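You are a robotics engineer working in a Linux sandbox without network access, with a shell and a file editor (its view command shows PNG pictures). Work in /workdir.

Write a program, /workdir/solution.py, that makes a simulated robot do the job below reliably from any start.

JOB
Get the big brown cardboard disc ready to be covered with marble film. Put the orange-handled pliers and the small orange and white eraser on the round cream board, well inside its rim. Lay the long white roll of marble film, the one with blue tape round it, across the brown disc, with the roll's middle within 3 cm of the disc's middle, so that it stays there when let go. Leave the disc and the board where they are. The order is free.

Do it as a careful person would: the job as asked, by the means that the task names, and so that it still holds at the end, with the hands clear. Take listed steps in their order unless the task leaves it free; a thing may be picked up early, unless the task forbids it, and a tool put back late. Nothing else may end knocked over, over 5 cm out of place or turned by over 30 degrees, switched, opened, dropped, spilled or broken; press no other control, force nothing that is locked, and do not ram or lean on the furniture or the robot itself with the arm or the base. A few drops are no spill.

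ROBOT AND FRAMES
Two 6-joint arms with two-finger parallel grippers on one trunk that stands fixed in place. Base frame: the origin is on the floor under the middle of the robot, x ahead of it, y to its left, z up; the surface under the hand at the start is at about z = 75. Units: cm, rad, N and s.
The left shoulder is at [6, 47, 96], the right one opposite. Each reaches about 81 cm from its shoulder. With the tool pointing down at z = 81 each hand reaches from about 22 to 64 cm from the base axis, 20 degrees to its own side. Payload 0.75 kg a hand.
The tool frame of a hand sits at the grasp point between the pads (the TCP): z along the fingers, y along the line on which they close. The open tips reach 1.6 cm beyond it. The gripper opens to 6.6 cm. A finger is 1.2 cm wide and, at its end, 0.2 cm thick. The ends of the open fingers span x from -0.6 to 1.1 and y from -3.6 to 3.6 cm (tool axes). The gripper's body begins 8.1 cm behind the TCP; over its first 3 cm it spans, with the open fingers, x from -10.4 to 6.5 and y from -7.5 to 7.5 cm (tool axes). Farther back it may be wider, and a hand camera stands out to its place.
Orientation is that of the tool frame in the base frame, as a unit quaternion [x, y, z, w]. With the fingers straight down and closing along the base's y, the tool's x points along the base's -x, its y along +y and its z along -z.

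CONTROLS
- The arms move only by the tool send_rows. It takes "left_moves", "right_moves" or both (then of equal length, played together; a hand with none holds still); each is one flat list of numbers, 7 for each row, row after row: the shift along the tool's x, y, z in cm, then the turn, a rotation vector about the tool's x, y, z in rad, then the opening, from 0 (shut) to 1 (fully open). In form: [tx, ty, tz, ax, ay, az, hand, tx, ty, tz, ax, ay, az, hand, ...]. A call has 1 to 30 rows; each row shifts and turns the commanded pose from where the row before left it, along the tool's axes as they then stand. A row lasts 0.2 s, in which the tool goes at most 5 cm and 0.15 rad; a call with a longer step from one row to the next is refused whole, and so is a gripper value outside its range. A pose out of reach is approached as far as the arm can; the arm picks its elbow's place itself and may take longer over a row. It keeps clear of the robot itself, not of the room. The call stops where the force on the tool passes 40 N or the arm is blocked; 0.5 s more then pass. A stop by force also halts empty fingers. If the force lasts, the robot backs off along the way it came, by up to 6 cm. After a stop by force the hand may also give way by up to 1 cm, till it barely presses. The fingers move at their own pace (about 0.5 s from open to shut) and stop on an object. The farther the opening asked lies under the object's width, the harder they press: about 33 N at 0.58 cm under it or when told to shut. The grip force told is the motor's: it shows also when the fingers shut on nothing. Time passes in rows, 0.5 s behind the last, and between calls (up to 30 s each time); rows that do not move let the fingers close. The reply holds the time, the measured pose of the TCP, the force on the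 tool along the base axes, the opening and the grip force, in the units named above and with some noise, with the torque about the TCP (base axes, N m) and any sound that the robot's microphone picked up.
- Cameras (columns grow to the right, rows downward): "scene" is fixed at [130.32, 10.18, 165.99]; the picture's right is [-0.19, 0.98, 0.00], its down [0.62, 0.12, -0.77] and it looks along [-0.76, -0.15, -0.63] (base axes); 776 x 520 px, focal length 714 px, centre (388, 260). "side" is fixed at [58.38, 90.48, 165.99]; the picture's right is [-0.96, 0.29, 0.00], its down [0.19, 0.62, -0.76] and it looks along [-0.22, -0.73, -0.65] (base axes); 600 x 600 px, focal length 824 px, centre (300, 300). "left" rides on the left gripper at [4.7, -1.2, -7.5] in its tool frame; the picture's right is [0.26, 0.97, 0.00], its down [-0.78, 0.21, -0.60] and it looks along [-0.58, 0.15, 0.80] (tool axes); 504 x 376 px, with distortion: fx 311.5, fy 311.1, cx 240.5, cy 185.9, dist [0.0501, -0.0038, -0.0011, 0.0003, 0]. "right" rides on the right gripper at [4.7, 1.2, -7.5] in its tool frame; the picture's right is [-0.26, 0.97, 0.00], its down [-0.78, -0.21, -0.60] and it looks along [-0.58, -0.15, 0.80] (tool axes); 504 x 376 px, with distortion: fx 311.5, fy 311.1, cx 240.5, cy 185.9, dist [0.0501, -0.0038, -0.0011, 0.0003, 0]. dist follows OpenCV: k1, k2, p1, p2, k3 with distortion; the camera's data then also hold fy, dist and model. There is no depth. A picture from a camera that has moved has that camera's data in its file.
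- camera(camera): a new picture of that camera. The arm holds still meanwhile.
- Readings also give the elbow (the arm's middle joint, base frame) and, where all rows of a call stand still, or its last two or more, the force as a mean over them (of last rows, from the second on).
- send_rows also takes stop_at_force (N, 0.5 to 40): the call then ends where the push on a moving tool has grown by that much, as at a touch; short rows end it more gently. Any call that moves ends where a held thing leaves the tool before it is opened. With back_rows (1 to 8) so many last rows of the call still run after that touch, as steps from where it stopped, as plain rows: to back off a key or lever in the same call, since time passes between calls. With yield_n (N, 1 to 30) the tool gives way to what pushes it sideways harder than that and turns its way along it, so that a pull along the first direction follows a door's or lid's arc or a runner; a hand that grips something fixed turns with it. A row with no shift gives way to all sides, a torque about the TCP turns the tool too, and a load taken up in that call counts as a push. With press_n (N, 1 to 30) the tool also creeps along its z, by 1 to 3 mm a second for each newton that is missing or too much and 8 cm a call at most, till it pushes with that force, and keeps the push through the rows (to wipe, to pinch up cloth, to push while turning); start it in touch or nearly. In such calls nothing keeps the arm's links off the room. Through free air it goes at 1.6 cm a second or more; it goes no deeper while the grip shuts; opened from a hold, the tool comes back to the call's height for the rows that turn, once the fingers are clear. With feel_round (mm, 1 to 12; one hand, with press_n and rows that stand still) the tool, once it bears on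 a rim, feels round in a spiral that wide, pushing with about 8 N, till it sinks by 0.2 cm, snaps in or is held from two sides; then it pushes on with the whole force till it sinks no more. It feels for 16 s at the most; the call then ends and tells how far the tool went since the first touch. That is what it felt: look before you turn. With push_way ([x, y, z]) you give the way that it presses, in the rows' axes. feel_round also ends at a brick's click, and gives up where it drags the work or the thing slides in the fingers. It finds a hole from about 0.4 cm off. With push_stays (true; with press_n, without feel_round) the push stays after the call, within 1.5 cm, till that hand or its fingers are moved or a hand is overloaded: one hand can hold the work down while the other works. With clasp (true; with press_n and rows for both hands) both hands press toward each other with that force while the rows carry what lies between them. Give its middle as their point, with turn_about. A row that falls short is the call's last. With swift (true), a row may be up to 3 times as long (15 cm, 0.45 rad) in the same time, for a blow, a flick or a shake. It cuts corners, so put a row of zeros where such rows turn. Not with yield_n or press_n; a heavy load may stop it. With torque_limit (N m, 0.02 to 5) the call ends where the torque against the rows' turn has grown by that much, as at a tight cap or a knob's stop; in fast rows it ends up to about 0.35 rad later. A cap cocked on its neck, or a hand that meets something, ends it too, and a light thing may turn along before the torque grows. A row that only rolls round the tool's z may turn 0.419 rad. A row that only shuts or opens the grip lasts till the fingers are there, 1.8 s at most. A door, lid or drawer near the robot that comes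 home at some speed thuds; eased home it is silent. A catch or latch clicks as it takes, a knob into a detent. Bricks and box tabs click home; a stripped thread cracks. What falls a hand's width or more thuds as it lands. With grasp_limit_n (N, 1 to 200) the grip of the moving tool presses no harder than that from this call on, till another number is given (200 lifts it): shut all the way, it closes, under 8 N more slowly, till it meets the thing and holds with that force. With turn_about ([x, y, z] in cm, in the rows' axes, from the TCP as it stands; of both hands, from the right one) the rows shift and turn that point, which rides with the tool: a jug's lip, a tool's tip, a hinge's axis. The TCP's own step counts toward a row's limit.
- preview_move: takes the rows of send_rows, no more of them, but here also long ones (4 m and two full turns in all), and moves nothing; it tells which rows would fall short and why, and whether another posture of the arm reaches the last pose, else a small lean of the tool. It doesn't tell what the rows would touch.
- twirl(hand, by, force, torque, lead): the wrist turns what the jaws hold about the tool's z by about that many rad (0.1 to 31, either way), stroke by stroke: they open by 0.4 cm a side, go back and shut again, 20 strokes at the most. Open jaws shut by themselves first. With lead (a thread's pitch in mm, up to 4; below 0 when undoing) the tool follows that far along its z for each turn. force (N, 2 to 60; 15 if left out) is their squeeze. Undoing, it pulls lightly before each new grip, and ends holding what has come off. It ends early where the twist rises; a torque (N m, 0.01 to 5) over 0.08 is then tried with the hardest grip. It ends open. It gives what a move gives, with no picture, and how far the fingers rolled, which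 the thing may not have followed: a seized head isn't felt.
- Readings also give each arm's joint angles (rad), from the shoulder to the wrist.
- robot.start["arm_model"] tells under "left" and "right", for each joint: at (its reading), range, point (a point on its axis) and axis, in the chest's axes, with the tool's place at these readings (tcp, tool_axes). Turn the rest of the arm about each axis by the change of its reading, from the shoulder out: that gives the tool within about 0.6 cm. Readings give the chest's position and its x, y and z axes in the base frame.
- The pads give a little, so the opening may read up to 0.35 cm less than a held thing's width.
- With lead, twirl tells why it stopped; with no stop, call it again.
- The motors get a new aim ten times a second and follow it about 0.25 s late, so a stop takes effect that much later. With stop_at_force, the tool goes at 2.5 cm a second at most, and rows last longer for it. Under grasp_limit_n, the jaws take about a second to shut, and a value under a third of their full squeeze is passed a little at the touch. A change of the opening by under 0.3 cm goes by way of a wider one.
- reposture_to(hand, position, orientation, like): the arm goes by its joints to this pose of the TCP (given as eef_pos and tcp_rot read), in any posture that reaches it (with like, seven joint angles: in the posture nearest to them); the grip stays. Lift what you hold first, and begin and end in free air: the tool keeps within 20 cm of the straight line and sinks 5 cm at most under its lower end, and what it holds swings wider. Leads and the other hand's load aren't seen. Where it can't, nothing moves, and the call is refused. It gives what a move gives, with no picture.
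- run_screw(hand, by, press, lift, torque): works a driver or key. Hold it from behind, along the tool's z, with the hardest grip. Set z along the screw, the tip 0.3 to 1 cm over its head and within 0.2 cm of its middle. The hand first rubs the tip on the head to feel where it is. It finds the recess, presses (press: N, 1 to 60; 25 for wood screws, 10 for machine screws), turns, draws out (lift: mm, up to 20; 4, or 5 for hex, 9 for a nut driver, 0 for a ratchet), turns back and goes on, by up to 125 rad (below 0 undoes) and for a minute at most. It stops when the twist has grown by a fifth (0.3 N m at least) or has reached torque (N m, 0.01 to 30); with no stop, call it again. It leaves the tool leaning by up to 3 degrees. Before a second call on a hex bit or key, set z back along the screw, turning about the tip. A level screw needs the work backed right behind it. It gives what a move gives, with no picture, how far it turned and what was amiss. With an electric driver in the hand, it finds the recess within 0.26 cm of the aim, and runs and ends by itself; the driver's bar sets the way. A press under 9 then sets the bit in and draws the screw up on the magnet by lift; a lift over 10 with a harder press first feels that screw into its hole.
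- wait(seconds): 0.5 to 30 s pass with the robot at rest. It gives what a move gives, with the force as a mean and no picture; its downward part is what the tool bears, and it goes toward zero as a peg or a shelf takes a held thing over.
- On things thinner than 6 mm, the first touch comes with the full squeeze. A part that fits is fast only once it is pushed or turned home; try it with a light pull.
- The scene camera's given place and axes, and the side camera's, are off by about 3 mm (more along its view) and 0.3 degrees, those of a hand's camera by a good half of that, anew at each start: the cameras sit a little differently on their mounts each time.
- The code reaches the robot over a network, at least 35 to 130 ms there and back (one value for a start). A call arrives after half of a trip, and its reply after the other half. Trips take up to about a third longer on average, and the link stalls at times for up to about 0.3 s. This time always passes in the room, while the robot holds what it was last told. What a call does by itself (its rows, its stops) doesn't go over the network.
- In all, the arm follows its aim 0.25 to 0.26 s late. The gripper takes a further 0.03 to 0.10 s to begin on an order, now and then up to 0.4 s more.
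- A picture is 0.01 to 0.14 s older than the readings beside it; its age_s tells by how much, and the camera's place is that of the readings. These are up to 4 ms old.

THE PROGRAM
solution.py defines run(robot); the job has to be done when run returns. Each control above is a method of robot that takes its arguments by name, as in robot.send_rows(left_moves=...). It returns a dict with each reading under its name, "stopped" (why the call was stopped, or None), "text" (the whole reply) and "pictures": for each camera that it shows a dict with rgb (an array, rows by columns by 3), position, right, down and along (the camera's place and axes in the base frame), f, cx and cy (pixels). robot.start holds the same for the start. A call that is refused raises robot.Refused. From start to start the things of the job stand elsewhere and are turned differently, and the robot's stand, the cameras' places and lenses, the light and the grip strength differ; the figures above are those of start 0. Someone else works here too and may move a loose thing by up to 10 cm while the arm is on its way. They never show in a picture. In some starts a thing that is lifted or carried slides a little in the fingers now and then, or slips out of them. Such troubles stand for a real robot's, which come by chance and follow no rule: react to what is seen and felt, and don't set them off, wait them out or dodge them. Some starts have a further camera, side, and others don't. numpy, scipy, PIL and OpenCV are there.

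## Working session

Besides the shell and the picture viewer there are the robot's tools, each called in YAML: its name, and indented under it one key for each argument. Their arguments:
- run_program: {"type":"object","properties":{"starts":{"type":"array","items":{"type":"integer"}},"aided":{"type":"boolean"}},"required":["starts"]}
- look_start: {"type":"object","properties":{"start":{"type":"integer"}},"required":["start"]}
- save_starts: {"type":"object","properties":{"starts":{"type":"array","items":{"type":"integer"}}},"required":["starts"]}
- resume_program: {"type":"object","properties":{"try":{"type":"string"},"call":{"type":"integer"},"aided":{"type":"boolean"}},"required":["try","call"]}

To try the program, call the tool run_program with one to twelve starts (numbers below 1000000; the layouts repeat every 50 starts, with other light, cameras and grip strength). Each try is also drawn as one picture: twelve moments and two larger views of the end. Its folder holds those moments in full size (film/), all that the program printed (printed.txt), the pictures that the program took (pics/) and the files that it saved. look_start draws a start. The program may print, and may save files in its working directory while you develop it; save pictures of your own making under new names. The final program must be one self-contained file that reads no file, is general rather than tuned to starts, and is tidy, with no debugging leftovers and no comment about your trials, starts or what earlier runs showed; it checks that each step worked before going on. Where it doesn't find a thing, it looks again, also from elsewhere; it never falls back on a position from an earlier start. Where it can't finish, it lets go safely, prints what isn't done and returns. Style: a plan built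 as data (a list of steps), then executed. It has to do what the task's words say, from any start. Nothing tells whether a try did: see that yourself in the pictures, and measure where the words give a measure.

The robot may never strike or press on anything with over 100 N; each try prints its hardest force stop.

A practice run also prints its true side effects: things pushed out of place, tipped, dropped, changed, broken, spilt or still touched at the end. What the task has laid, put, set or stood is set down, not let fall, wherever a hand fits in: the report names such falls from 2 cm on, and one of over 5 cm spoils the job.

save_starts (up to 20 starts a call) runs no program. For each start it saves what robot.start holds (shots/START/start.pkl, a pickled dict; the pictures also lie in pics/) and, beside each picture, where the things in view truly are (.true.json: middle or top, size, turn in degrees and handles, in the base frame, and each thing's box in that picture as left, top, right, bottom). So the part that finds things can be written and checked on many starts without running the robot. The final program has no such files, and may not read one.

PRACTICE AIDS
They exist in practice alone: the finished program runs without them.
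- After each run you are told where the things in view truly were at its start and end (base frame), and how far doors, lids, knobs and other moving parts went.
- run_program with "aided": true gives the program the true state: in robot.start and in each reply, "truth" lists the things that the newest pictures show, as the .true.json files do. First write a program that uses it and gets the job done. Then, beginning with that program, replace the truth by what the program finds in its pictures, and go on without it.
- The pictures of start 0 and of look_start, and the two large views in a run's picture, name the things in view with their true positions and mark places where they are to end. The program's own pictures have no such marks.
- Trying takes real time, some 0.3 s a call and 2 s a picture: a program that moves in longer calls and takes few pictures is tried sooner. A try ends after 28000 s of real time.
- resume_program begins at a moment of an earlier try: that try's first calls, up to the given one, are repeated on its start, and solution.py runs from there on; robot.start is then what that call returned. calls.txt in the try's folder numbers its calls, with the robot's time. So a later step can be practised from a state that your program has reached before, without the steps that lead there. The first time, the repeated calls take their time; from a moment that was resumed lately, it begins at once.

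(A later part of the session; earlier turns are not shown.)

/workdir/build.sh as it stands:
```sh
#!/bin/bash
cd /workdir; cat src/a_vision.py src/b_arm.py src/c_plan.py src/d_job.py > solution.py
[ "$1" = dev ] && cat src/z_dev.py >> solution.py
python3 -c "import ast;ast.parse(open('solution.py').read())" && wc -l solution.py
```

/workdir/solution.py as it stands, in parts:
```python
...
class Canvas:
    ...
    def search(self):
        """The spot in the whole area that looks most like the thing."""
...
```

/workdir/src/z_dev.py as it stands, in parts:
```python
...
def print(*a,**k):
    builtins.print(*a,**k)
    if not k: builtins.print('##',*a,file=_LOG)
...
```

run_program:
  starts: [102,127,128,129,131,132,133,134,135,136,138,139]

```text
start 102: the program ran to its end; ended at 353 s after 249 calls; force stops 0; side effects: none; picture: runs/024_start102/film.png
truly, at the start (base frame, cm): eraser middle [35.3, -15.5, 75.9], turned -90.0 degrees; cream board top [27.1, 15.5, 75.2], turned -88.0 degrees; pliers middle [30.1, -20.0, 76.0], turned -90.0 degrees; taped marble film roll middle [58.0, -4.5, 77.1], turned -90.0 degrees; brown cardboard disc top [31.0, -20.0, 75.3], turned -90.0 degrees; cream board disc middle [27.1, 13.4, 75.1], turned -88.0 degrees; pliers handle middle [32.5, -17.9, 76.0], turned to -0.0 degrees (shut 0.0, open 22.0); cardboard disc middle [31.0, -20.0, 75.2], turned -90.0 degrees; plain cardboard petal middle [45.4, 27.5, 75.1], turned -76.0 degrees; mirror piece middle [42.0, 35.9, 75.5], turned -1.0 degrees; mirror piece middle [44.9, 36.2, 75.5], turned 34.0 degrees; mirror piece middle [47.2, 35.9, 75.5], turned 29.0 degrees; glue gun stand middle [49.3, -44.3, 76.6], turned to -0.0 degrees (shut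 0.0, open 135.0); mirror piece middle [42.3, 38.0, 75.5], turned -7.0 degrees; plain cardboard petal middle [59.4, 27.8, 75.1], turned -98.0 degrees; mirror piece middle [47.1, 38.0, 75.5], turned 82.0 degrees
truly, at the end (base frame, cm): eraser middle [23.3, 8.8, 75.7], turned -61.0 degrees; cream board top [27.2, 15.6, 75.2], turned -88.0 degrees; pliers middle [28.8, 14.2, 75.9], turned -77.0 degrees; taped marble film roll middle [30.8, -20.0, 77.4], turned -107.0 degrees; brown cardboard disc top [31.0, -19.9, 75.3], turned -90.0 degrees; glue gun switch middle [52.5, -52.8, 83.9], slid to -0.0 (shut 0.0, open 0.9); glue gun middle [53.1, -50.4, 77.8], turned 124.0 degrees; glue gun trigger middle [53.9, -51.6, 79.4], turned to -0.0 degrees (shut 0.0, open 16.0); cream board disc middle [27.2, 13.5, 75.1], turned -88.0 degrees; glue gun plug middle [54.0, -95.7, 92.0], turned 180.0 degrees; pliers handle middle [30.7, 16.7, 75.8], turned to 0.0 degrees (shut 0.0, open 22.0); glue gun stand middle [49.3, -44.3, 76.6], turned to -0.0 degrees (shut 0.0, open 135.0); glue gun cord middle [65.0, -81.3, 76.0]
truly, parts that move: pliers handle turns from 0 (shut) to 22 (open) degrees: -0 at the start, -0 to -0 on the way, 0 at the end; glue gun stand turns from 0 (shut) to 135 (open) degrees: -0 at the start, -0 to -0 on the way, -0 at the end; glue gun switch slides from 0 (shut) to 9 (open) mm: -0 at the start, -0 to -0 on the way, -0 at the end; glue gun trigger turns from 0 (shut) to 16 (open) degrees: -0 at the start, -0 to -0 on the way, -0 at the end
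pliers onto the cream board: right hand, from (31.1, -20.2) at 91 deg to (30.9, 13.1) at 105 deg
eraser onto the cream board: right hand, from (35.5, -14.3) at 92 deg to (23.9, 9.4) at 120 deg
eraser onto the cream board: right hand, from (22.8, 9.0) at 119 deg to (24.0, 9.4) at 120 deg
film roll onto the brown disc: right hand, from (57.8, -4.3) at 91 deg to (51.2, -11.8) at 91 deg
film roll onto the brown disc: right hand, from (50.7, -11.7) at 92 deg to (31.2, -19.9) at 72 deg
All steps are done.

start 127: the program ran to its end; ended at 318 s after 238 calls; force stops 0; side effects: none; picture: runs/024_start127/film.png
truly, at the start (base frame, cm): eraser middle [40.3, -10.5, 75.9], turned -90.0 degrees; cream board top [32.7, 19.4, 75.2], turned -100.0 degrees; pliers middle [35.1, -15.0, 76.0], turned -90.0 degrees; taped marble film roll middle [60.4, 4.6, 77.1], turned -90.0 degrees; brown cardboard disc top [36.0, -15.0, 75.3], turned -90.0 degrees; pliers handle middle [37.5, -12.9, 76.0], turned to -0.0 degrees (shut 0.0, open 22.0); cardboard disc middle [36.0, -15.0, 75.2], turned -90.0 degrees; cream board disc middle [32.3, 17.3, 75.1], turned -100.0 degrees; plain cardboard petal middle [50.3, 32.5, 75.1], turned -76.0 degrees; glue gun stand middle [54.3, -39.2, 76.6], turned to -0.0 degrees (shut 0.0, open 135.0); mirror piece middle [47.0, 40.9, 75.5], turned -1.0 degrees; mirror piece middle [49.9, 41.2, 75.5], turned 34.0 degrees; mirror piece middle [47.3, 43.0, 75.5], turned -7.0 degrees; mirror piece middle [52.2, 40.9, 75.5], turned 29.0 degrees; mirror piece middle [45.6, 45.1, 75.5], turned -44.0 degrees; mirror piece middle [49.2, 44.3, 75.5], turned 46.0 degrees
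truly, at the end (base frame, cm): eraser middle [35.1, 13.7, 75.7], turned -91.0 degrees; cream board top [32.8, 19.4, 75.2], turned -100.0 degrees; pliers middle [28.5, 17.7, 75.9], turned -108.0 degrees; taped marble film roll middle [36.2, -14.2, 77.4], turned -105.0 degrees; brown cardboard disc top [36.0, -15.0, 75.3], turned -90.0 degrees; pliers handle middle [31.4, 18.9, 75.8], turned to 0.0 degrees (shut 0.0, open 22.0); cream board disc middle [32.3, 17.3, 75.1], turned -100.0 degrees; cardboard disc middle [36.0, -14.9, 75.2], turned -90.0 degrees
truly, parts that move: pliers handle turns from 0 (shut) to 22 (open) degrees: -0 at the start, -0 to -0 on the way, 0 at the end; glue gun stand turns from 0 (shut) to 135 (open) degrees: -0 at the start, -0 to -0 on the way, -0 at the end; glue gun trigger turns from 0 (shut) to 16 (open) degrees: -0 at the start, -0 to -0 on the way, -0 at the end
pliers onto the cream board: right hand, from (36.4, -15.9) at 91 deg to (34.6, 0.1) at 71 deg
pliers onto the cream board: left hand, from (34.8, -0.4) at 70 deg to (29.9, 17.7) at 75 deg
eraser onto the cream board: left hand, from (40.6, -9.9) at 93 deg to (36.9, 15.5) at 90 deg
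film roll onto the brown disc: left hand, from (60.7, 4.4) at 90 deg to (54.5, -5.2) at 90 deg
film roll onto the brown disc: right hand, from (54.9, -5.0) at 92 deg to (36.3, -15.3) at 76 deg
All steps are done.

start 128: the program ran to its end; ended at 360 s after 267 calls; force stops 0; side effects: none; picture: runs/024_start128/film.png
truly, at the start (base frame, cm): eraser middle [35.3, -15.5, 75.9], turned -90.0 degrees; cream board top [26.0, 14.4, 75.2], turned -85.0 degrees; pliers middle [30.1, -20.0, 76.0], turned -90.0 degrees; taped marble film roll middle [55.8, -0.7, 77.1], turned -90.0 degrees; brown cardboard disc top [31.0, -20.0, 75.3], turned -90.0 degrees; cream board disc middle [26.2, 12.3, 75.1], turned -85.0 degrees; pliers handle middle [32.5, -17.9, 76.0], turned to -0.0 degrees (shut 0.0, open 22.0); cardboard disc middle [31.0, -20.0, 75.2], turned -90.0 degrees; plain cardboard petal middle [45.4, 27.5, 75.1], turned -76.0 degrees; mirror piece middle [42.0, 35.9, 75.5], turned -1.0 degrees; mirror piece middle [44.9, 36.2, 75.5], turned 34.0 degrees; mirror piece middle [47.2, 35.9, 75.5], turned 29.0 degrees; mirror piece middle [42.3, 38.0, 75.5], turned -7.0 degrees; mirror piece middle [47.1, 38.0, 75.5], turned 82.0 degrees; mirror piece middle [40.6, 40.0, 75.5], turned -44.0 degrees; mirror piece middle [44.2, 39.3, 75.5], turned 46.0 degrees
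truly, at the end (base frame, cm): eraser middle [24.3, 15.0, 75.7], turned -121.0 degrees; cream board top [26.0, 14.4, 75.2], turned -85.0 degrees; pliers middle [28.6, 10.1, 75.9], turned -120.0 degrees; taped marble film roll middle [31.8, -19.5, 77.4], turned -97.0 degrees; brown cardboard disc top [31.0, -19.9, 75.3], turned -90.0 degrees; cream board disc middle [26.2, 12.3, 75.1], turned -85.0 degrees; cardboard disc middle [31.0, -19.9, 75.2], turned -90.0 degrees; pliers handle middle [31.7, 10.6, 75.8], turned to 0.0 degrees (shut 0.0, open 22.0)
truly, parts that move: pliers handle turns from 0 (shut) to 22 (open) degrees: -0 at the start, -0 to -0 on the way, 0 at the end; glue gun stand turns from 0 (shut) to 135 (open) degrees: -0 at the start, -0 to -0 on the way, -0 at the end; glue gun switch slides from 0 (shut) to 9 (open) mm: -0 at the start, -0 to -0 on the way, -0 at the end; glue gun trigger turns from 0 (shut) to 16 (open) degrees: -0 at the start, -0 to -0 on the way, -0 at the end
pliers onto the cream board: right hand, from (31.4, -20.2) at 91 deg to (29.8, 10.0) at 60 deg
Looking again, because the right arm was stopped: stopped in row 10 (right hand): the held thing left the tool; the commanded pose is now the measured one.
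pliers onto the cream board: right hand, from (30.8, -19.2) at 92 deg to (29.7, 9.9) at 60 deg
eraser onto the cream board: right hand, from (35.7, -14.3) at 91 deg to (40.4, -2.3) at 91 deg
eraser onto the cream board: left hand, from (40.5, -2.7) at 93 deg to (25.1, 16.1) at 60 deg
film roll onto the brown disc: right hand, from (56.3, -0.5) at 90 deg to (51.6, -9.7) at 90 deg
film roll onto the brown disc: right hand, from (51.7, -9.9) at 90 deg to (31.6, -19.6) at 84 deg
All steps are done.

start 129: the program ran to its end; ended at 237 s after 182 calls; force stops 0; side effects: none; picture: runs/024_start129/film.png
truly, at the start (base frame, cm): eraser middle [35.3, -10.5, 75.9], turned -90.0 degrees; cream board top [28.1, 16.7, 75.2], turned 176.0 degrees; pliers middle [30.1, -15.0, 76.0], turned -90.0 degrees; taped marble film roll middle [50.5, 0.0, 77.1], turned -90.0 degrees; brown cardboard disc top [31.0, -15.0, 75.3], turned -90.0 degrees; pliers handle middle [32.5, -12.9, 76.0], turned to -0.0 degrees (shut 0.0, open 22.0); cardboard disc middle [31.0, -15.0, 75.2], turned -90.0 degrees; glue gun stand middle [49.3, -39.2, 76.6], turned to -0.0 degrees (shut 0.0, open 135.0); glue gun middle [53.1, -45.4, 77.8], turned 124.0 degrees; cream board disc middle [26.0, 16.9, 75.1], turned 176.0 degrees; loaded glue stick middle [55.3, -48.7, 86.8], turned 124.0 degrees; glue gun trigger middle [53.9, -46.6, 79.4], turned to -0.0 degrees (shut 0.0, open 16.0); plain cardboard petal middle [45.3, 32.5, 75.1], turned -76.0 degrees
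truly, at the end (base frame, cm): eraser middle [24.4, 19.1, 75.7], turned -90.0 degrees; cream board top [28.1, 16.6, 75.2], turned 176.0 degrees; pliers middle [29.2, 14.8, 75.9], turned -119.0 degrees; taped marble film roll middle [30.6, -14.8, 77.4], turned -99.0 degrees; brown cardboard disc top [30.9, -14.7, 75.3], turned -90.0 degrees; cream board disc middle [26.0, 16.8, 75.1], turned 176.0 degrees; cardboard disc middle [30.9, -14.7, 75.2], turned -90.0 degrees; pliers handle middle [32.4, 15.4, 75.8], turned to 0.0 degrees (shut 0.0, open 22.0)
truly, parts that move: pliers handle turns from 0 (shut) to 22 (open) degrees: -0 at the start, -0 to -0 on the way, 0 at the end; glue gun stand turns from 0 (shut) to 135 (open) degrees: -0 at the start, -0 to -0 on the way, -0 at the end; glue gun trigger turns from 0 (shut) to 16 (open) degrees: -0 at the start, -0 to -0 on the way, -0 at the end
pliers onto the cream board: right hand, from (30.9, -16.3) at 90 deg to (29.7, 14.1) at 60 deg
eraser onto the cream board: left hand, from (35.4, -10.0) at 89 deg to (25.1, 20.2) at 45 deg
Looking again, because a finger met something beside the eraser.
eraser onto the cream board: left hand, from (35.3, -10.1) at 93 deg to (25.1, 20.3) at 90 deg
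film roll onto the brown disc: right hand, from (50.7, -0.7) at 90 deg to (31.1, -15.3) at 80 deg
All steps are done.

start 131: the program ran to its end; ended at 220 s after 152 calls; force stops 0; side effects: none; picture: runs/024_start131/film.png
truly, at the start (base frame, cm): eraser middle [40.3, -5.5, 75.9], turned -90.0 degrees; cream board top [35.6, 25.6, 75.3], turned 179.0 degrees; pliers middle [35.1, -10.0, 76.0], turned -90.0 degrees; taped marble film roll middle [53.9, -3.0, 77.1], turned -90.0 degrees; brown cardboard disc top [36.0, -10.0, 75.3], turned -90.0 degrees; pliers handle middle [37.5, -7.9, 76.0], turned to -0.0 degrees (shut 0.0, open 22.0); cardboard disc middle [36.0, -10.0, 75.2], turned -90.0 degrees; cream board disc middle [33.5, 25.7, 75.2], turned 179.0 degrees; plain cardboard petal middle [50.3, 37.5, 75.1], turned -76.0 degrees; mirror piece middle [47.0, 45.9, 75.5], turned -1.0 degrees; glue gun stand middle [54.3, -34.2, 76.6], turned to -0.0 degrees (shut 0.0, open 135.0); mirror piece middle [49.9, 46.2, 75.5], turned 34.0 degrees; mirror piece middle [47.3, 48.0, 75.5], turned -7.0 degrees; mirror piece middle [52.2, 45.9, 75.5], turned 29.0 degrees
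truly, at the end (base frame, cm): eraser middle [36.3, 23.3, 75.9], turned -89.0 degrees; cream board top [35.6, 25.6, 75.3], turned 179.0 degrees; pliers middle [29.2, 25.4, 76.0], turned -91.0 degrees; taped marble film roll middle [36.8, -8.8, 77.4], turned -93.0 degrees; brown cardboard disc top [36.2, -9.9, 75.3], turned -90.0 degrees; pliers handle middle [31.7, 27.4, 76.0], turned to 0.0 degrees (shut 0.0, open 22.0); cream board disc middle [33.5, 25.6, 75.2], turned 179.0 degrees; cardboard disc middle [36.2, -9.9, 75.2], turned -90.0 degrees
truly, parts that move: pliers handle turns from 0 (shut) to 22 (open) degrees: -0 at the start, -0 to -0 on the way, 0 at the end; glue gun stand turns from 0 (shut) to 135 (open) degrees: -0 at the start, -0 to -0 on the way, -0 at the end; glue gun trigger turns from 0 (shut) to 16 (open) degrees: -0 at the start, -0 to -0 on the way, -0 at the end; glue gun switch slides from 0 (shut) to 9 (open) mm: -0 at the start, -0 to -0 on the way, -0 at the end
pliers onto the cream board: left hand, from (36.4, -10.5) at 91 deg to (31.9, 25.1) at 90 deg
eraser onto the cream board: left hand, from (40.5, -4.7) at 89 deg to (37.7, 23.9) at 90 deg
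film roll onto the brown disc: right hand, from (54.3, -3.3) at 90 deg to (36.2, -10.4) at 88 deg
All steps are done.

start 132: the program ran to its end; ended at 295 s after 219 calls; force stops 0; side effects: none; picture: runs/024_start132/film.png
truly, at the start (base frame, cm): eraser middle [35.3, -5.5, 75.9], turned -90.0 degrees; cream board top [25.2, 20.8, 75.2], turned 1.0 degrees; pliers middle [30.1, -10.0, 76.0], turned -90.0 degrees; taped marble film roll middle [51.2, 7.3, 77.1], turned -90.0 degrees; brown cardboard disc top [31.0, -10.0, 75.3], turned -90.0 degrees; cream board disc middle [27.3, 20.8, 75.1], turned 1.0 degrees; pliers handle middle [32.5, -7.9, 76.0], turned to -0.0 degrees (shut 0.0, open 22.0); cardboard disc middle [31.0, -10.0, 75.2], turned -90.0 degrees; plain cardboard petal middle [45.4, 37.5, 75.1], turned -76.0 degrees; glue gun stand middle [49.3, -34.3, 76.6], turned to -0.0 degrees (shut 0.0, open 135.0); glue gun switch middle [52.5, -42.8, 83.9], slid to -0.0 (shut 0.0, open 0.9); mirror piece middle [42.0, 45.9, 75.5], turned -1.0 degrees; loaded glue stick middle [55.3, -43.7, 86.8], turned 124.0 degrees; glue gun middle [53.1, -40.4, 77.8], turned 124.0 degrees; mirror piece middle [44.9, 46.2, 75.5], turned 34.0 degrees; glue gun trigger middle [53.9, -41.6, 79.4], turned to -0.0 degrees (shut 0.0, open 16.0)
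truly, at the end (base frame, cm): eraser middle [23.3, 22.9, 75.7], turned -122.0 degrees; cream board top [25.2, 20.8, 75.2], turned 1.0 degrees; pliers middle [28.6, 19.2, 75.9], turned -120.0 degrees; taped marble film roll middle [30.7, -10.2, 77.4], turned -100.0 degrees; brown cardboard disc top [31.0, -9.8, 75.3], turned -91.0 degrees; cream board disc middle [27.3, 20.8, 75.1], turned 1.0 degrees; pliers handle middle [31.7, 19.7, 75.8], turned to 0.0 degrees (shut 0.0, open 22.0); cardboard disc middle [31.0, -9.8, 75.2], turned -91.0 degrees
truly, parts that move: pliers handle turns from 0 (shut) to 22 (open) degrees: -0 at the start, -0 to 0.1 on the way, 0 at the end; glue gun stand turns from 0 (shut) to 135 (open) degrees: -0 at the start, -0 to -0 on the way, -0 at the end; glue gun switch slides from 0 (shut) to 9 (open) mm: -0 at the start, -0 to -0 on the way, -0 at the end; glue gun trigger turns from 0 (shut) to 16 (open) degrees: -0 at the start, -0 to -0 on the way, -0 at the end
pliers onto the cream board: left hand, from (31.0, -9.9) at 91 deg to (30.5, 21.3) at 105 deg
Looking again, because the left arm was stopped: stopped in row 14 (left hand): the held thing left the tool; the commanded pose is now the measured one.
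pliers onto the cream board: left hand, from (29.2, -4.1) at 92 deg to (29.3, 19.7) at 60 deg
eraser onto the cream board: left hand, from (35.2, -4.0) at 89 deg to (24.3, 24.9) at 60 deg
film roll onto the brown disc: left hand, from (51.2, 7.8) at 90 deg to (31.1, -9.2) at 80 deg
Looking again, because the left arm was stopped: stopped in row 16 (left hand): the held thing left the tool; the commanded pose is now the measured one.
film roll onto the brown disc: right hand, from (42.4, 1.9) at 85 deg to (31.1, -9.5) at 80 deg
All steps are done.

start 133: the program ran to its end; ended at 199 s after 148 calls; force stops 0; side effects: none; picture: runs/024_start133/film.png
truly, at the start (base frame, cm): eraser middle [35.3, -15.5, 75.9], turned -90.0 degrees; cream board top [24.9, 13.4, 75.2], turned 5.0 degrees; pliers middle [30.1, -20.0, 76.0], turned -90.0 degrees; taped marble film roll middle [48.2, -8.3, 77.1], turned -90.0 degrees; brown cardboard disc top [31.0, -20.0, 75.3], turned -90.0 degrees; glue gun switch middle [52.5, -52.8, 83.9], slid to -0.0 (shut 0.0, open 0.9); glue gun middle [53.1, -50.4, 77.8], turned 124.0 degrees; glue gun stand middle [49.3, -44.3, 76.6], turned to -0.0 degrees (shut 0.0, open 135.0); cream board disc middle [27.0, 13.5, 75.1], turned 5.0 degrees; glue gun trigger middle [53.9, -51.6, 79.4], turned to -0.0 degrees (shut 0.0, open 16.0); plain cardboard petal middle [45.4, 27.5, 75.1], turned -76.0 degrees; pliers handle middle [32.5, -17.9, 76.0], turned to -0.0 degrees (shut 0.0, open 22.0); cardboard disc middle [31.0, -20.0, 75.2], turned -90.0 degrees; mirror piece middle [42.0, 35.9, 75.5], turned -1.0 degrees; mirror piece middle [44.9, 36.2, 75.5], turned 34.0 degrees; mirror piece middle [42.3, 38.0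, 75.5], turned -7.0 degrees
truly, at the end (base frame, cm): eraser middle [25.2, 14.4, 75.7], turned -90.0 degrees; cream board top [24.9, 13.4, 75.2], turned 5.0 degrees; pliers middle [29.4, 11.8, 75.9], turned -120.0 degrees; taped marble film roll middle [31.6, -19.3, 77.4], turned -99.0 degrees; brown cardboard disc top [31.2, -19.8, 75.3], turned -90.0 degrees; cream board disc middle [27.0, 13.6, 75.1], turned 5.0 degrees; cardboard disc middle [31.1, -19.8, 75.2], turned -90.0 degrees; pliers handle middle [32.5, 12.4, 75.8], turned to 0.0 degrees (shut 0.0, open 22.0)
truly, parts that move: glue gun switch slides from 0 (shut) to 9 (open) mm: -0 at the start, -0 to -0 on the way, -0 at the end; glue gun stand turns from 0 (shut) to 135 (open) degrees: -0 at the start, -0 to -0 on the way, -0 at the end; glue gun trigger turns from 0 (shut) to 16 (open) degrees: -0 at the start, -0 to -0 on the way, -0 at the end; pliers handle turns from 0 (shut) to 22 (open) degrees: -0 at the start, -0 to -0 on the way, 0 at the end
pliers onto the cream board: right hand, from (31.7, -19.8) at 91 deg to (30.1, 11.7) at 60 deg
eraser onto the cream board: right hand, from (36.0, -14.0) at 90 deg to (25.5, 16.1) at 90 deg
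film roll onto the brown disc: right hand, from (48.8, -8.0) at 90 deg to (31.7, -19.2) at 80 deg
All steps are done.

start 134: the program ran to its end; ended at 217 s after 155 calls; force stops 0; side effects: none; picture: runs/024_start134/film.png
truly, at the start (base frame, cm): eraser middle [35.3, -5.5, 75.9], turned -90.0 degrees; cream board top [28.9, 21.5, 75.2], turned 8.0 degrees; pliers middle [30.1, -10.0, 76.0], turned -90.0 degrees; taped marble film roll middle [57.0, 6.9, 77.1], turned -90.0 degrees; brown cardboard disc top [31.0, -10.0, 75.3], turned -90.0 degrees; cream board disc middle [31.0, 21.7, 75.1], turned 8.0 degrees; pliers handle middle [32.5, -7.9, 76.0], turned to -0.0 degrees (shut 0.0, open 22.0); cardboard disc middle [31.0, -10.0, 75.2], turned -90.0 degrees; plain cardboard petal middle [45.4, 37.5, 75.1], turned -76.0 degrees; mirror piece middle [42.0, 45.9, 75.5], turned -1.0 degrees; mirror piece middle [44.9, 46.2, 75.5], turned 34.0 degrees; mirror piece middle [47.2, 45.9, 75.5], turned 29.0 degrees; plain cardboard petal middle [59.4, 37.8, 75.1], turned -98.0 degrees; mirror piece middle [42.3, 48.0, 75.5], turned -7.0 degrees; mirror piece middle [47.1, 48.0, 75.5], turned 82.0 degrees; glue gun stand middle [49.3, -34.3, 76.6], turned to -0.0 degrees (shut 0.0, open 135.0)
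truly, at the end (base frame, cm): eraser middle [35.9, 21.7, 75.7], turned -75.0 degrees; cream board top [28.9, 21.5, 75.2], turned 8.0 degrees; pliers middle [27.6, 21.0, 75.9], turned -72.0 degrees; taped marble film roll middle [31.4, -10.0, 77.4], turned -71.0 degrees; brown cardboard disc top [31.0, -9.8, 75.3], turned -91.0 degrees; pliers handle middle [29.3, 23.6, 75.8], turned to 0.0 degrees (shut 0.0, open 22.0); cream board disc middle [31.0, 21.7, 75.1], turned 8.0 degrees; cardboard disc middle [31.0, -9.8, 75.2], turned -91.0 degrees
truly, parts that move: pliers handle turns from 0 (shut) to 22 (open) degrees: -0 at the start, -0 to -0 on the way, 0 at the end; glue gun stand turns from 0 (shut) to 135 (open) degrees: -0 at the start, -0 to -0 on the way, -0 at the end; glue gun switch slides from 0 (shut) to 9 (open) mm: -0 at the start, -0 to -0 on the way, -0 at the end; glue gun trigger turns from 0 (shut) to 16 (open) degrees: -0 at the start, -0 to -0 on the way, -0 at the end
pliers onto the cream board: left hand, from (31.3, -11.0) at 90 deg to (28.9, 19.7) at 105 deg
eraser onto the cream board: left hand, from (35.5, -5.4) at 89 deg to (35.4, 21.7) at 105 deg
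film roll onto the brown disc: left hand, from (57.0, 5.9) at 90 deg to (31.1, -10.7) at 108 deg
All steps are done.

start 135: the program ran to its end; ended at 250 s after 192 calls; force stops 0; side effects: none; picture: runs/024_start135/film.png
truly, at the start (base frame, cm): eraser middle [35.3, -5.5, 75.9], turned -90.0 degrees; cream board top [30.9, 21.0, 75.2], turned -3.0 degrees; pliers middle [30.1, -10.0, 76.0], turned -90.0 degrees; taped marble film roll middle [51.4, 3.2, 77.1], turned -90.0 degrees; brown cardboard disc top [31.0, -10.0, 75.3], turned -90.0 degrees; pliers handle middle [32.5, -7.9, 76.0], turned to -0.0 degrees (shut 0.0, open 22.0); cardboard disc middle [31.0, -10.0, 75.2], turned -90.0 degrees; cream board disc middle [33.0, 20.8, 75.1], turned -3.0 degrees; glue gun stand middle [49.3, -34.3, 76.6], turned to -0.0 degrees (shut 0.0, open 135.0); plain cardboard petal middle [45.4, 37.5, 75.1], turned -76.0 degrees; glue gun switch middle [52.5, -42.8, 83.9], slid to -0.0 (shut 0.0, open 0.9); glue gun middle [53.1, -40.4, 77.8], turned 124.0 degrees; loaded glue stick middle [55.3, -43.7, 86.8], turned 124.0 degrees; glue gun trigger middle [53.9, -41.6, 79.4], turned to -0.0 degrees (shut 0.0, open 16.0); mirror piece middle [42.0, 45.9, 75.5], turned -1.0 degrees; mirror piece middle [44.9, 46.2, 75.5], turned 34.0 degrees
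truly, at the end (base frame, cm): eraser middle [36.6, 19.2, 75.7], turned -91.0 degrees; cream board top [30.9, 21.0, 75.2], turned -3.0 degrees; pliers middle [28.9, 21.2, 75.9], turned -91.0 degrees; taped marble film roll middle [31.1, -9.4, 77.4], turned -107.0 degrees; brown cardboard disc top [30.9, -9.9, 75.3], turned -90.0 degrees; pliers handle middle [31.4, 23.2, 75.8], turned to 0.0 degrees (shut 0.0, open 22.0); cream board disc middle [33.0, 20.8, 75.1], turned -3.0 degrees; cardboard disc middle [30.9, -9.9, 75.2], turned -90.0 degrees
truly, parts that move: pliers handle turns from 0 (shut) to 22 (open) degrees: -0 at the start, -0 to -0 on the way, 0 at the end; glue gun stand turns from 0 (shut) to 135 (open) degrees: -0 at the start, -0 to -0 on the way, -0 at the end; glue gun switch slides from 0 (shut) to 9 (open) mm: -0 at the start, -0 to -0 on the way, -0 at the end; glue gun trigger turns from 0 (shut) to 16 (open) degrees: -0 at the start, -0 to -0 on the way, -0 at the end
pliers onto the cream board: left hand, from (32.0, -10.6) at 92 deg to (31.5, 20.2) at 90 deg
Looking again, because a finger met something beside the pliers.
pliers onto the cream board: left hand, from (31.9, -10.5) at 91 deg to (31.4, 20.2) at 90 deg
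eraser onto the cream board: left hand, from (36.1, -4.9) at 90 deg to (38.1, 20.2) at 90 deg
film roll onto the brown disc: left hand, from (52.2, 2.8) at 90 deg to (32.1, -10.1) at 72 deg
All steps are done.

start 136: the program ran to its end; ended at 279 s after 199 calls; force stops 0; side effects: none; picture: runs/024_start136/film.png
truly, at the start (base frame, cm): eraser middle [35.3, -15.5, 75.9], turned -90.0 degrees; cream board top [32.3, 9.3, 75.2], turned 91.0 degrees; pliers middle [30.1, -20.0, 76.0], turned -90.0 degrees; taped marble film roll middle [61.3, -10.5, 77.1], turned -90.0 degrees; brown cardboard disc top [31.0, -20.0, 75.3], turned -90.0 degrees; cream board disc middle [32.4, 11.4, 75.1], turned 91.0 degrees; glue gun stand middle [49.3, -44.2, 76.6], turned to -0.0 degrees (shut 0.0, open 135.0); loaded glue stick middle [55.3, -53.7, 86.8], turned 124.0 degrees; glue gun middle [53.1, -50.4, 77.8], turned 124.0 degrees; glue gun trigger middle [53.9, -51.6, 79.4], turned to -0.0 degrees (shut 0.0, open 16.0); pliers handle middle [32.5, -17.9, 76.0], turned to -0.0 degrees (shut 0.0, open 22.0); cardboard disc middle [31.0, -20.0, 75.2], turned -90.0 degrees; plain cardboard petal middle [45.3, 27.5, 75.1], turned -76.0 degrees; mirror piece middle [42.0, 35.9, 75.5], turned -1.0 degrees; mirror piece middle [44.9, 36.2, 75.5], turned 34.0 degrees; mirror piece middle [47.2, 35.9, 75.5], turned 29.0 degrees
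truly, at the end (base frame, cm): eraser middle [36.7, 8.3, 75.7], turned -105.0 degrees; cream board top [32.3, 9.3, 75.2], turned 91.0 degrees; pliers middle [27.9, 9.7, 75.9], turned -90.0 degrees; taped marble film roll middle [31.0, -19.8, 77.4], turned -108.0 degrees; brown cardboard disc top [31.0, -19.8, 75.3], turned -90.0 degrees; cardboard disc middle [31.0, -19.8, 75.2], turned -90.0 degrees; pliers handle middle [30.3, 11.8, 75.8], turned to 0.0 degrees (shut 0.0, open 22.0); cream board disc middle [32.4, 11.4, 75.1], turned 91.0 degrees
truly, parts that move: glue gun stand turns from 0 (shut) to 135 (open) degrees: -0 at the start, -0 to -0 on the way, -0 at the end; glue gun trigger turns from 0 (shut) to 16 (open) degrees: -0 at the start, -0 to -0 on the way, -0 at the end; pliers handle turns from 0 (shut) to 22 (open) degrees: -0 at the start, -0 to -0 on the way, 0 at the end; glue gun switch slides from 0 (shut) to 9 (open) mm: -0 at the start, -0 to -0 on the way, -0 at the end
pliers onto the cream board: right hand, from (31.1, -20.6) at 90 deg to (29.2, 9.8) at 90 deg
eraser onto the cream board: right hand, from (35.5, -14.6) at 88 deg to (36.9, 9.5) at 75 deg
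film roll onto the brown disc: right hand, from (61.5, -10.8) at 90 deg to (53.4, -11.9) at 80 deg
film roll onto the brown disc: right hand, from (53.9, -11.6) at 80 deg to (31.4, -19.9) at 72 deg
All steps are done.

start 138: the program ran to its end; ended at 190 s after 141 calls; force stops 0; side effects: none; picture: runs/024_start138/film.png
truly, at the start (base frame, cm): eraser middle [35.3, -15.5, 75.9], turned -90.0 degrees; cream board top [29.0, 16.0, 75.2], turned -90.0 degrees; pliers middle [30.1, -20.0, 76.0], turned -90.0 degrees; taped marble film roll middle [57.5, -9.4, 77.1], turned -90.0 degrees; brown cardboard disc top [31.0, -20.0, 75.3], turned -90.0 degrees; pliers handle middle [32.5, -17.9, 76.0], turned to -0.0 degrees (shut 0.0, open 22.0); cardboard disc middle [31.0, -20.0, 75.2], turned -90.0 degrees; cream board disc middle [28.9, 13.9, 75.1], turned -90.0 degrees; glue gun stand middle [49.3, -44.2, 76.6], turned to -0.0 degrees (shut 0.0, open 135.0); glue gun switch middle [52.5, -52.8, 83.9], slid to -0.0 (shut 0.0, open 0.9); loaded glue stick middle [55.3, -53.7, 86.8], turned 124.0 degrees; glue gun middle [53.1, -50.4, 77.8], turned 124.0 degrees; plain cardboard petal middle [45.3, 27.5, 75.1], turned -76.0 degrees; glue gun trigger middle [53.9, -51.6, 79.4], turned to -0.0 degrees (shut 0.0, open 16.0); mirror piece middle [42.0, 35.9, 75.5], turned -1.0 degrees; mirror piece middle [44.9, 36.2, 75.5], turned 34.0 degrees
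truly, at the end (base frame, cm): eraser middle [31.6, 11.3, 75.7], turned -106.0 degrees; cream board top [29.0, 16.0, 75.2], turned -90.0 degrees; pliers middle [24.5, 12.7, 75.9], turned -81.0 degrees; taped marble film roll middle [31.4, -19.6, 77.4], turned -93.0 degrees; brown cardboard disc top [31.2, -19.9, 75.3], turned -91.0 degrees; pliers handle middle [26.6, 15.1, 75.8], turned to 0.0 degrees (shut 0.0, open 22.0); cream board disc middle [29.0, 13.9, 75.1], turned -90.0 degrees; cardboard disc middle [31.2, -19.8, 75.2], turned -91.0 degrees
truly, parts that move: pliers handle turns from 0 (shut) to 22 (open) degrees: -0 at the start, -0 to -0 on the way, 0 at the end; glue gun stand turns from 0 (shut) to 135 (open) degrees: -0 at the start, -0 to -0 on the way, -0 at the end; glue gun switch slides from 0 (shut) to 9 (open) mm: -0 at the start, -0 to -0 on the way, -0 at the end; glue gun trigger turns from 0 (shut) to 16 (open) degrees: -0 at the start, -0 to -0 on the way, -0 at the end
pliers onto the cream board: right hand, from (31.4, -20.4) at 91 deg to (26.9, 12.2) at 105 deg
eraser onto the cream board: right hand, from (35.7, -14.5) at 91 deg to (32.9, 11.1) at 75 deg
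film roll onto the brown disc: right hand, from (58.0, -9.4) at 90 deg to (31.7, -20.0) at 84 deg
All steps are done.

start 139: the program ran to its end; ended at 198 s after 143 calls; force stops 0; side effects: none; picture: runs/024_start139/film.png
truly, at the start (base frame, cm): eraser middle [40.3, -15.5, 75.9], turned -90.0 degrees; cream board top [31.2, 14.1, 75.2], turned -95.0 degrees; pliers middle [35.1, -20.0, 76.0], turned -90.0 degrees; taped marble film roll middle [54.9, -3.4, 77.1], turned -90.0 degrees; brown cardboard disc top [36.0, -20.0, 75.3], turned -90.0 degrees; cream board disc middle [30.9, 12.0, 75.1], turned -95.0 degrees; pliers handle middle [37.5, -17.9, 76.0], turned to -0.0 degrees (shut 0.0, open 22.0); cardboard disc middle [36.0, -20.0, 75.2], turned -90.0 degrees; glue gun stand middle [54.3, -44.3, 76.6], turned to -0.0 degrees (shut 0.0, open 135.0); glue gun middle [58.1, -50.4, 77.8], turned 124.0 degrees; loaded glue stick middle [60.3, -53.7, 86.8], turned 124.0 degrees; glue gun trigger middle [58.9, -51.6, 79.4], turned to -0.0 degrees (shut 0.0, open 16.0); plain cardboard petal middle [50.4, 27.5, 75.1], turned -76.0 degrees; mirror piece middle [47.0, 35.9, 75.5], turned -1.0 degrees; mirror piece middle [49.9, 36.2, 75.5], turned 34.0 degrees; mirror piece middle [52.2, 35.9, 75.5], turned 29.0 degrees
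truly, at the end (base frame, cm): eraser middle [35.3, 9.3, 75.7], turned -106.0 degrees; cream board top [31.1, 14.1, 75.2], turned -95.0 degrees; pliers middle [26.5, 10.9, 75.9], turned -91.0 degrees; taped marble film roll middle [36.7, -19.2, 77.4], turned -102.0 degrees; brown cardboard disc top [36.2, -19.8, 75.3], turned -90.0 degrees; pliers handle middle [29.0, 12.9, 75.8], turned to 0.0 degrees (shut 0.0, open 22.0); cream board disc middle [30.9, 12.0, 75.1], turned -95.0 degrees; cardboard disc middle [36.2, -19.8, 75.2], turned -90.0 degrees
truly, parts that move: pliers handle turns from 0 (shut) to 22 (open) degrees: -0 at the start, -0 to -0 on the way, 0 at the end; glue gun stand turns from 0 (shut) to 135 (open) degrees: -0 at the start, -0 to -0 on the way, -0 at the end; glue gun trigger turns from 0 (shut) to 16 (open) degrees: -0 at the start, -0 to -0 on the way, -0 at the end
pliers onto the cream board: right hand, from (36.2, -19.9) at 90 deg to (28.1, 11.1) at 90 deg
eraser onto the cream board: right hand, from (40.5, -14.0) at 90 deg to (35.6, 10.7) at 75 deg
film roll onto the brown disc: right hand, from (55.0, -3.2) at 89 deg to (36.4, -19.3) at 76 deg
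All steps are done.
```

```bash
cd /workdir && rm -rf src_v6 && cp -r src src_v6 && ./build.sh && python3 - <<'E'
import ast,re,collections
src=open('/workdir/solution.py').read()
tree=ast.parse(src)
names=collections.Counter(re.findall(r'[A-Za-z_][A-Za-z_0-9]*',src))
defs=[n.name for n in ast.walk(tree) if isinstance(n,(ast.FunctionDef,ast.ClassDef))]+[t.id for n in ast.walk(tree) if isinstance(n,ast.Assign) for x in n.targets for t in ast.walk(x) if isinstance(t,ast.Name)]
print('unused',[d for d in defs if names[d]<2])
print('long',[i+1 for i,l in enumerate(src.splitlines()) if len(l)>120])
print('io',[ (i+1,l.strip()) for i,l in enumerate(src.splitlines()) if re.search(r'\bopen\(|imwrite|imread|pickle|truth|_log|TODO|debug|trial|np\.load',l)])
print('prints',[l.strip() for l in src.splitlines() if 'print(' in l and 'footprint' not in l])
E
diff <(cat src_v5/{a_vision,b_arm,c_plan,d_job}.py) solution.py; md5sum solution.py
```

```text
1321 solution.py
unused ['__getitem__']
long []
io []
prints ['print(f"{step}: {transfer.grip.arm.name} hand, from {transfer.route[0]} to {transfer.route[-1]}")', 'print(f"{step}: no grip takes it at {self.places[step.thing]}")', 'print(f"Looking again, because {failure}.")', 'print(f"Not done: {step}.")', 'print("All steps are done.")']
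17a18
> TABLE_MIDDLE = (42.0, 0.0)                 # of the part that the hands reach
465a467
>         self.parking = self.choose_parking(np.array(robot.start["pictures"]["scene"]["position"]))
636a639,649
>     def choose_parking(self, eye):
>         """A pose over the robot's own base, or out to the side if that hides less of the table from an eye."""
>         def clearance(pose):
>             hand = pose[0] + np.outer((0, 8, 16), UP)
>             hidden = eye + (hand - eye) * (eye[2] - TABLE_Z) / (eye[2] - hand[:, 2:])
>             return min(length(hidden[:, :2] - TABLE_MIDDLE).min(), 45)
> 
>         facings = -np.sign(self.shoulder[1]) * np.radians([85, -28])
>         return max([(at_height(self.shoulder[:2] + reach * heading(facing), TABLE_Z + 29), tool_turn(facing))
>                     for reach, facing in zip((25, 36), facings)], key=clearance)
> 
638c651
<         """Rise, then tuck the hand away over the robot's own base, out of the cameras' sight."""
---
>         """Rise, then tuck the hand away, out of the scene camera's sight."""
643,646c656,657
<         inward = -np.sign(self.shoulder[1]) * np.radians(85)
<         place = at_height(self.shoulder[:2] + 25 * heading(inward), TABLE_Z + 29)
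<         if length(position - place) > 4:
<             self.swing_to(place, tool_turn(inward))
---
>         if length(position - self.parking[0]) > 4:
>             self.swing_to(*self.parking)
903c914,915
<         return np.where(room > 0.3, self.hazard(step, points) + crowding(room, step.margin), np.inf)
---
>         fits = (room > 0.3) & (points[..., 0].min(axis=-1) > self.plate_front + 0.5)
>         return np.where(fits, self.hazard(step, points) + crowding(room, step.margin), np.inf)
1184a1197,1200
>     def check_hold(self, grip):
>         if not self.holds(grip):
>             raise StepFailed(f"the {grip.step.thing.name} slipped")
> 
1189a1206
>         self.check_hold(grip)
1191,1192d1207
<             if not self.holds(grip):
<                 raise StepFailed(f"the {step.thing.name} slipped")
1194a1210
>             self.check_hold(grip)
4f4518e95da2a3fadd8c8a5ffa3c50a2  solution.py
```

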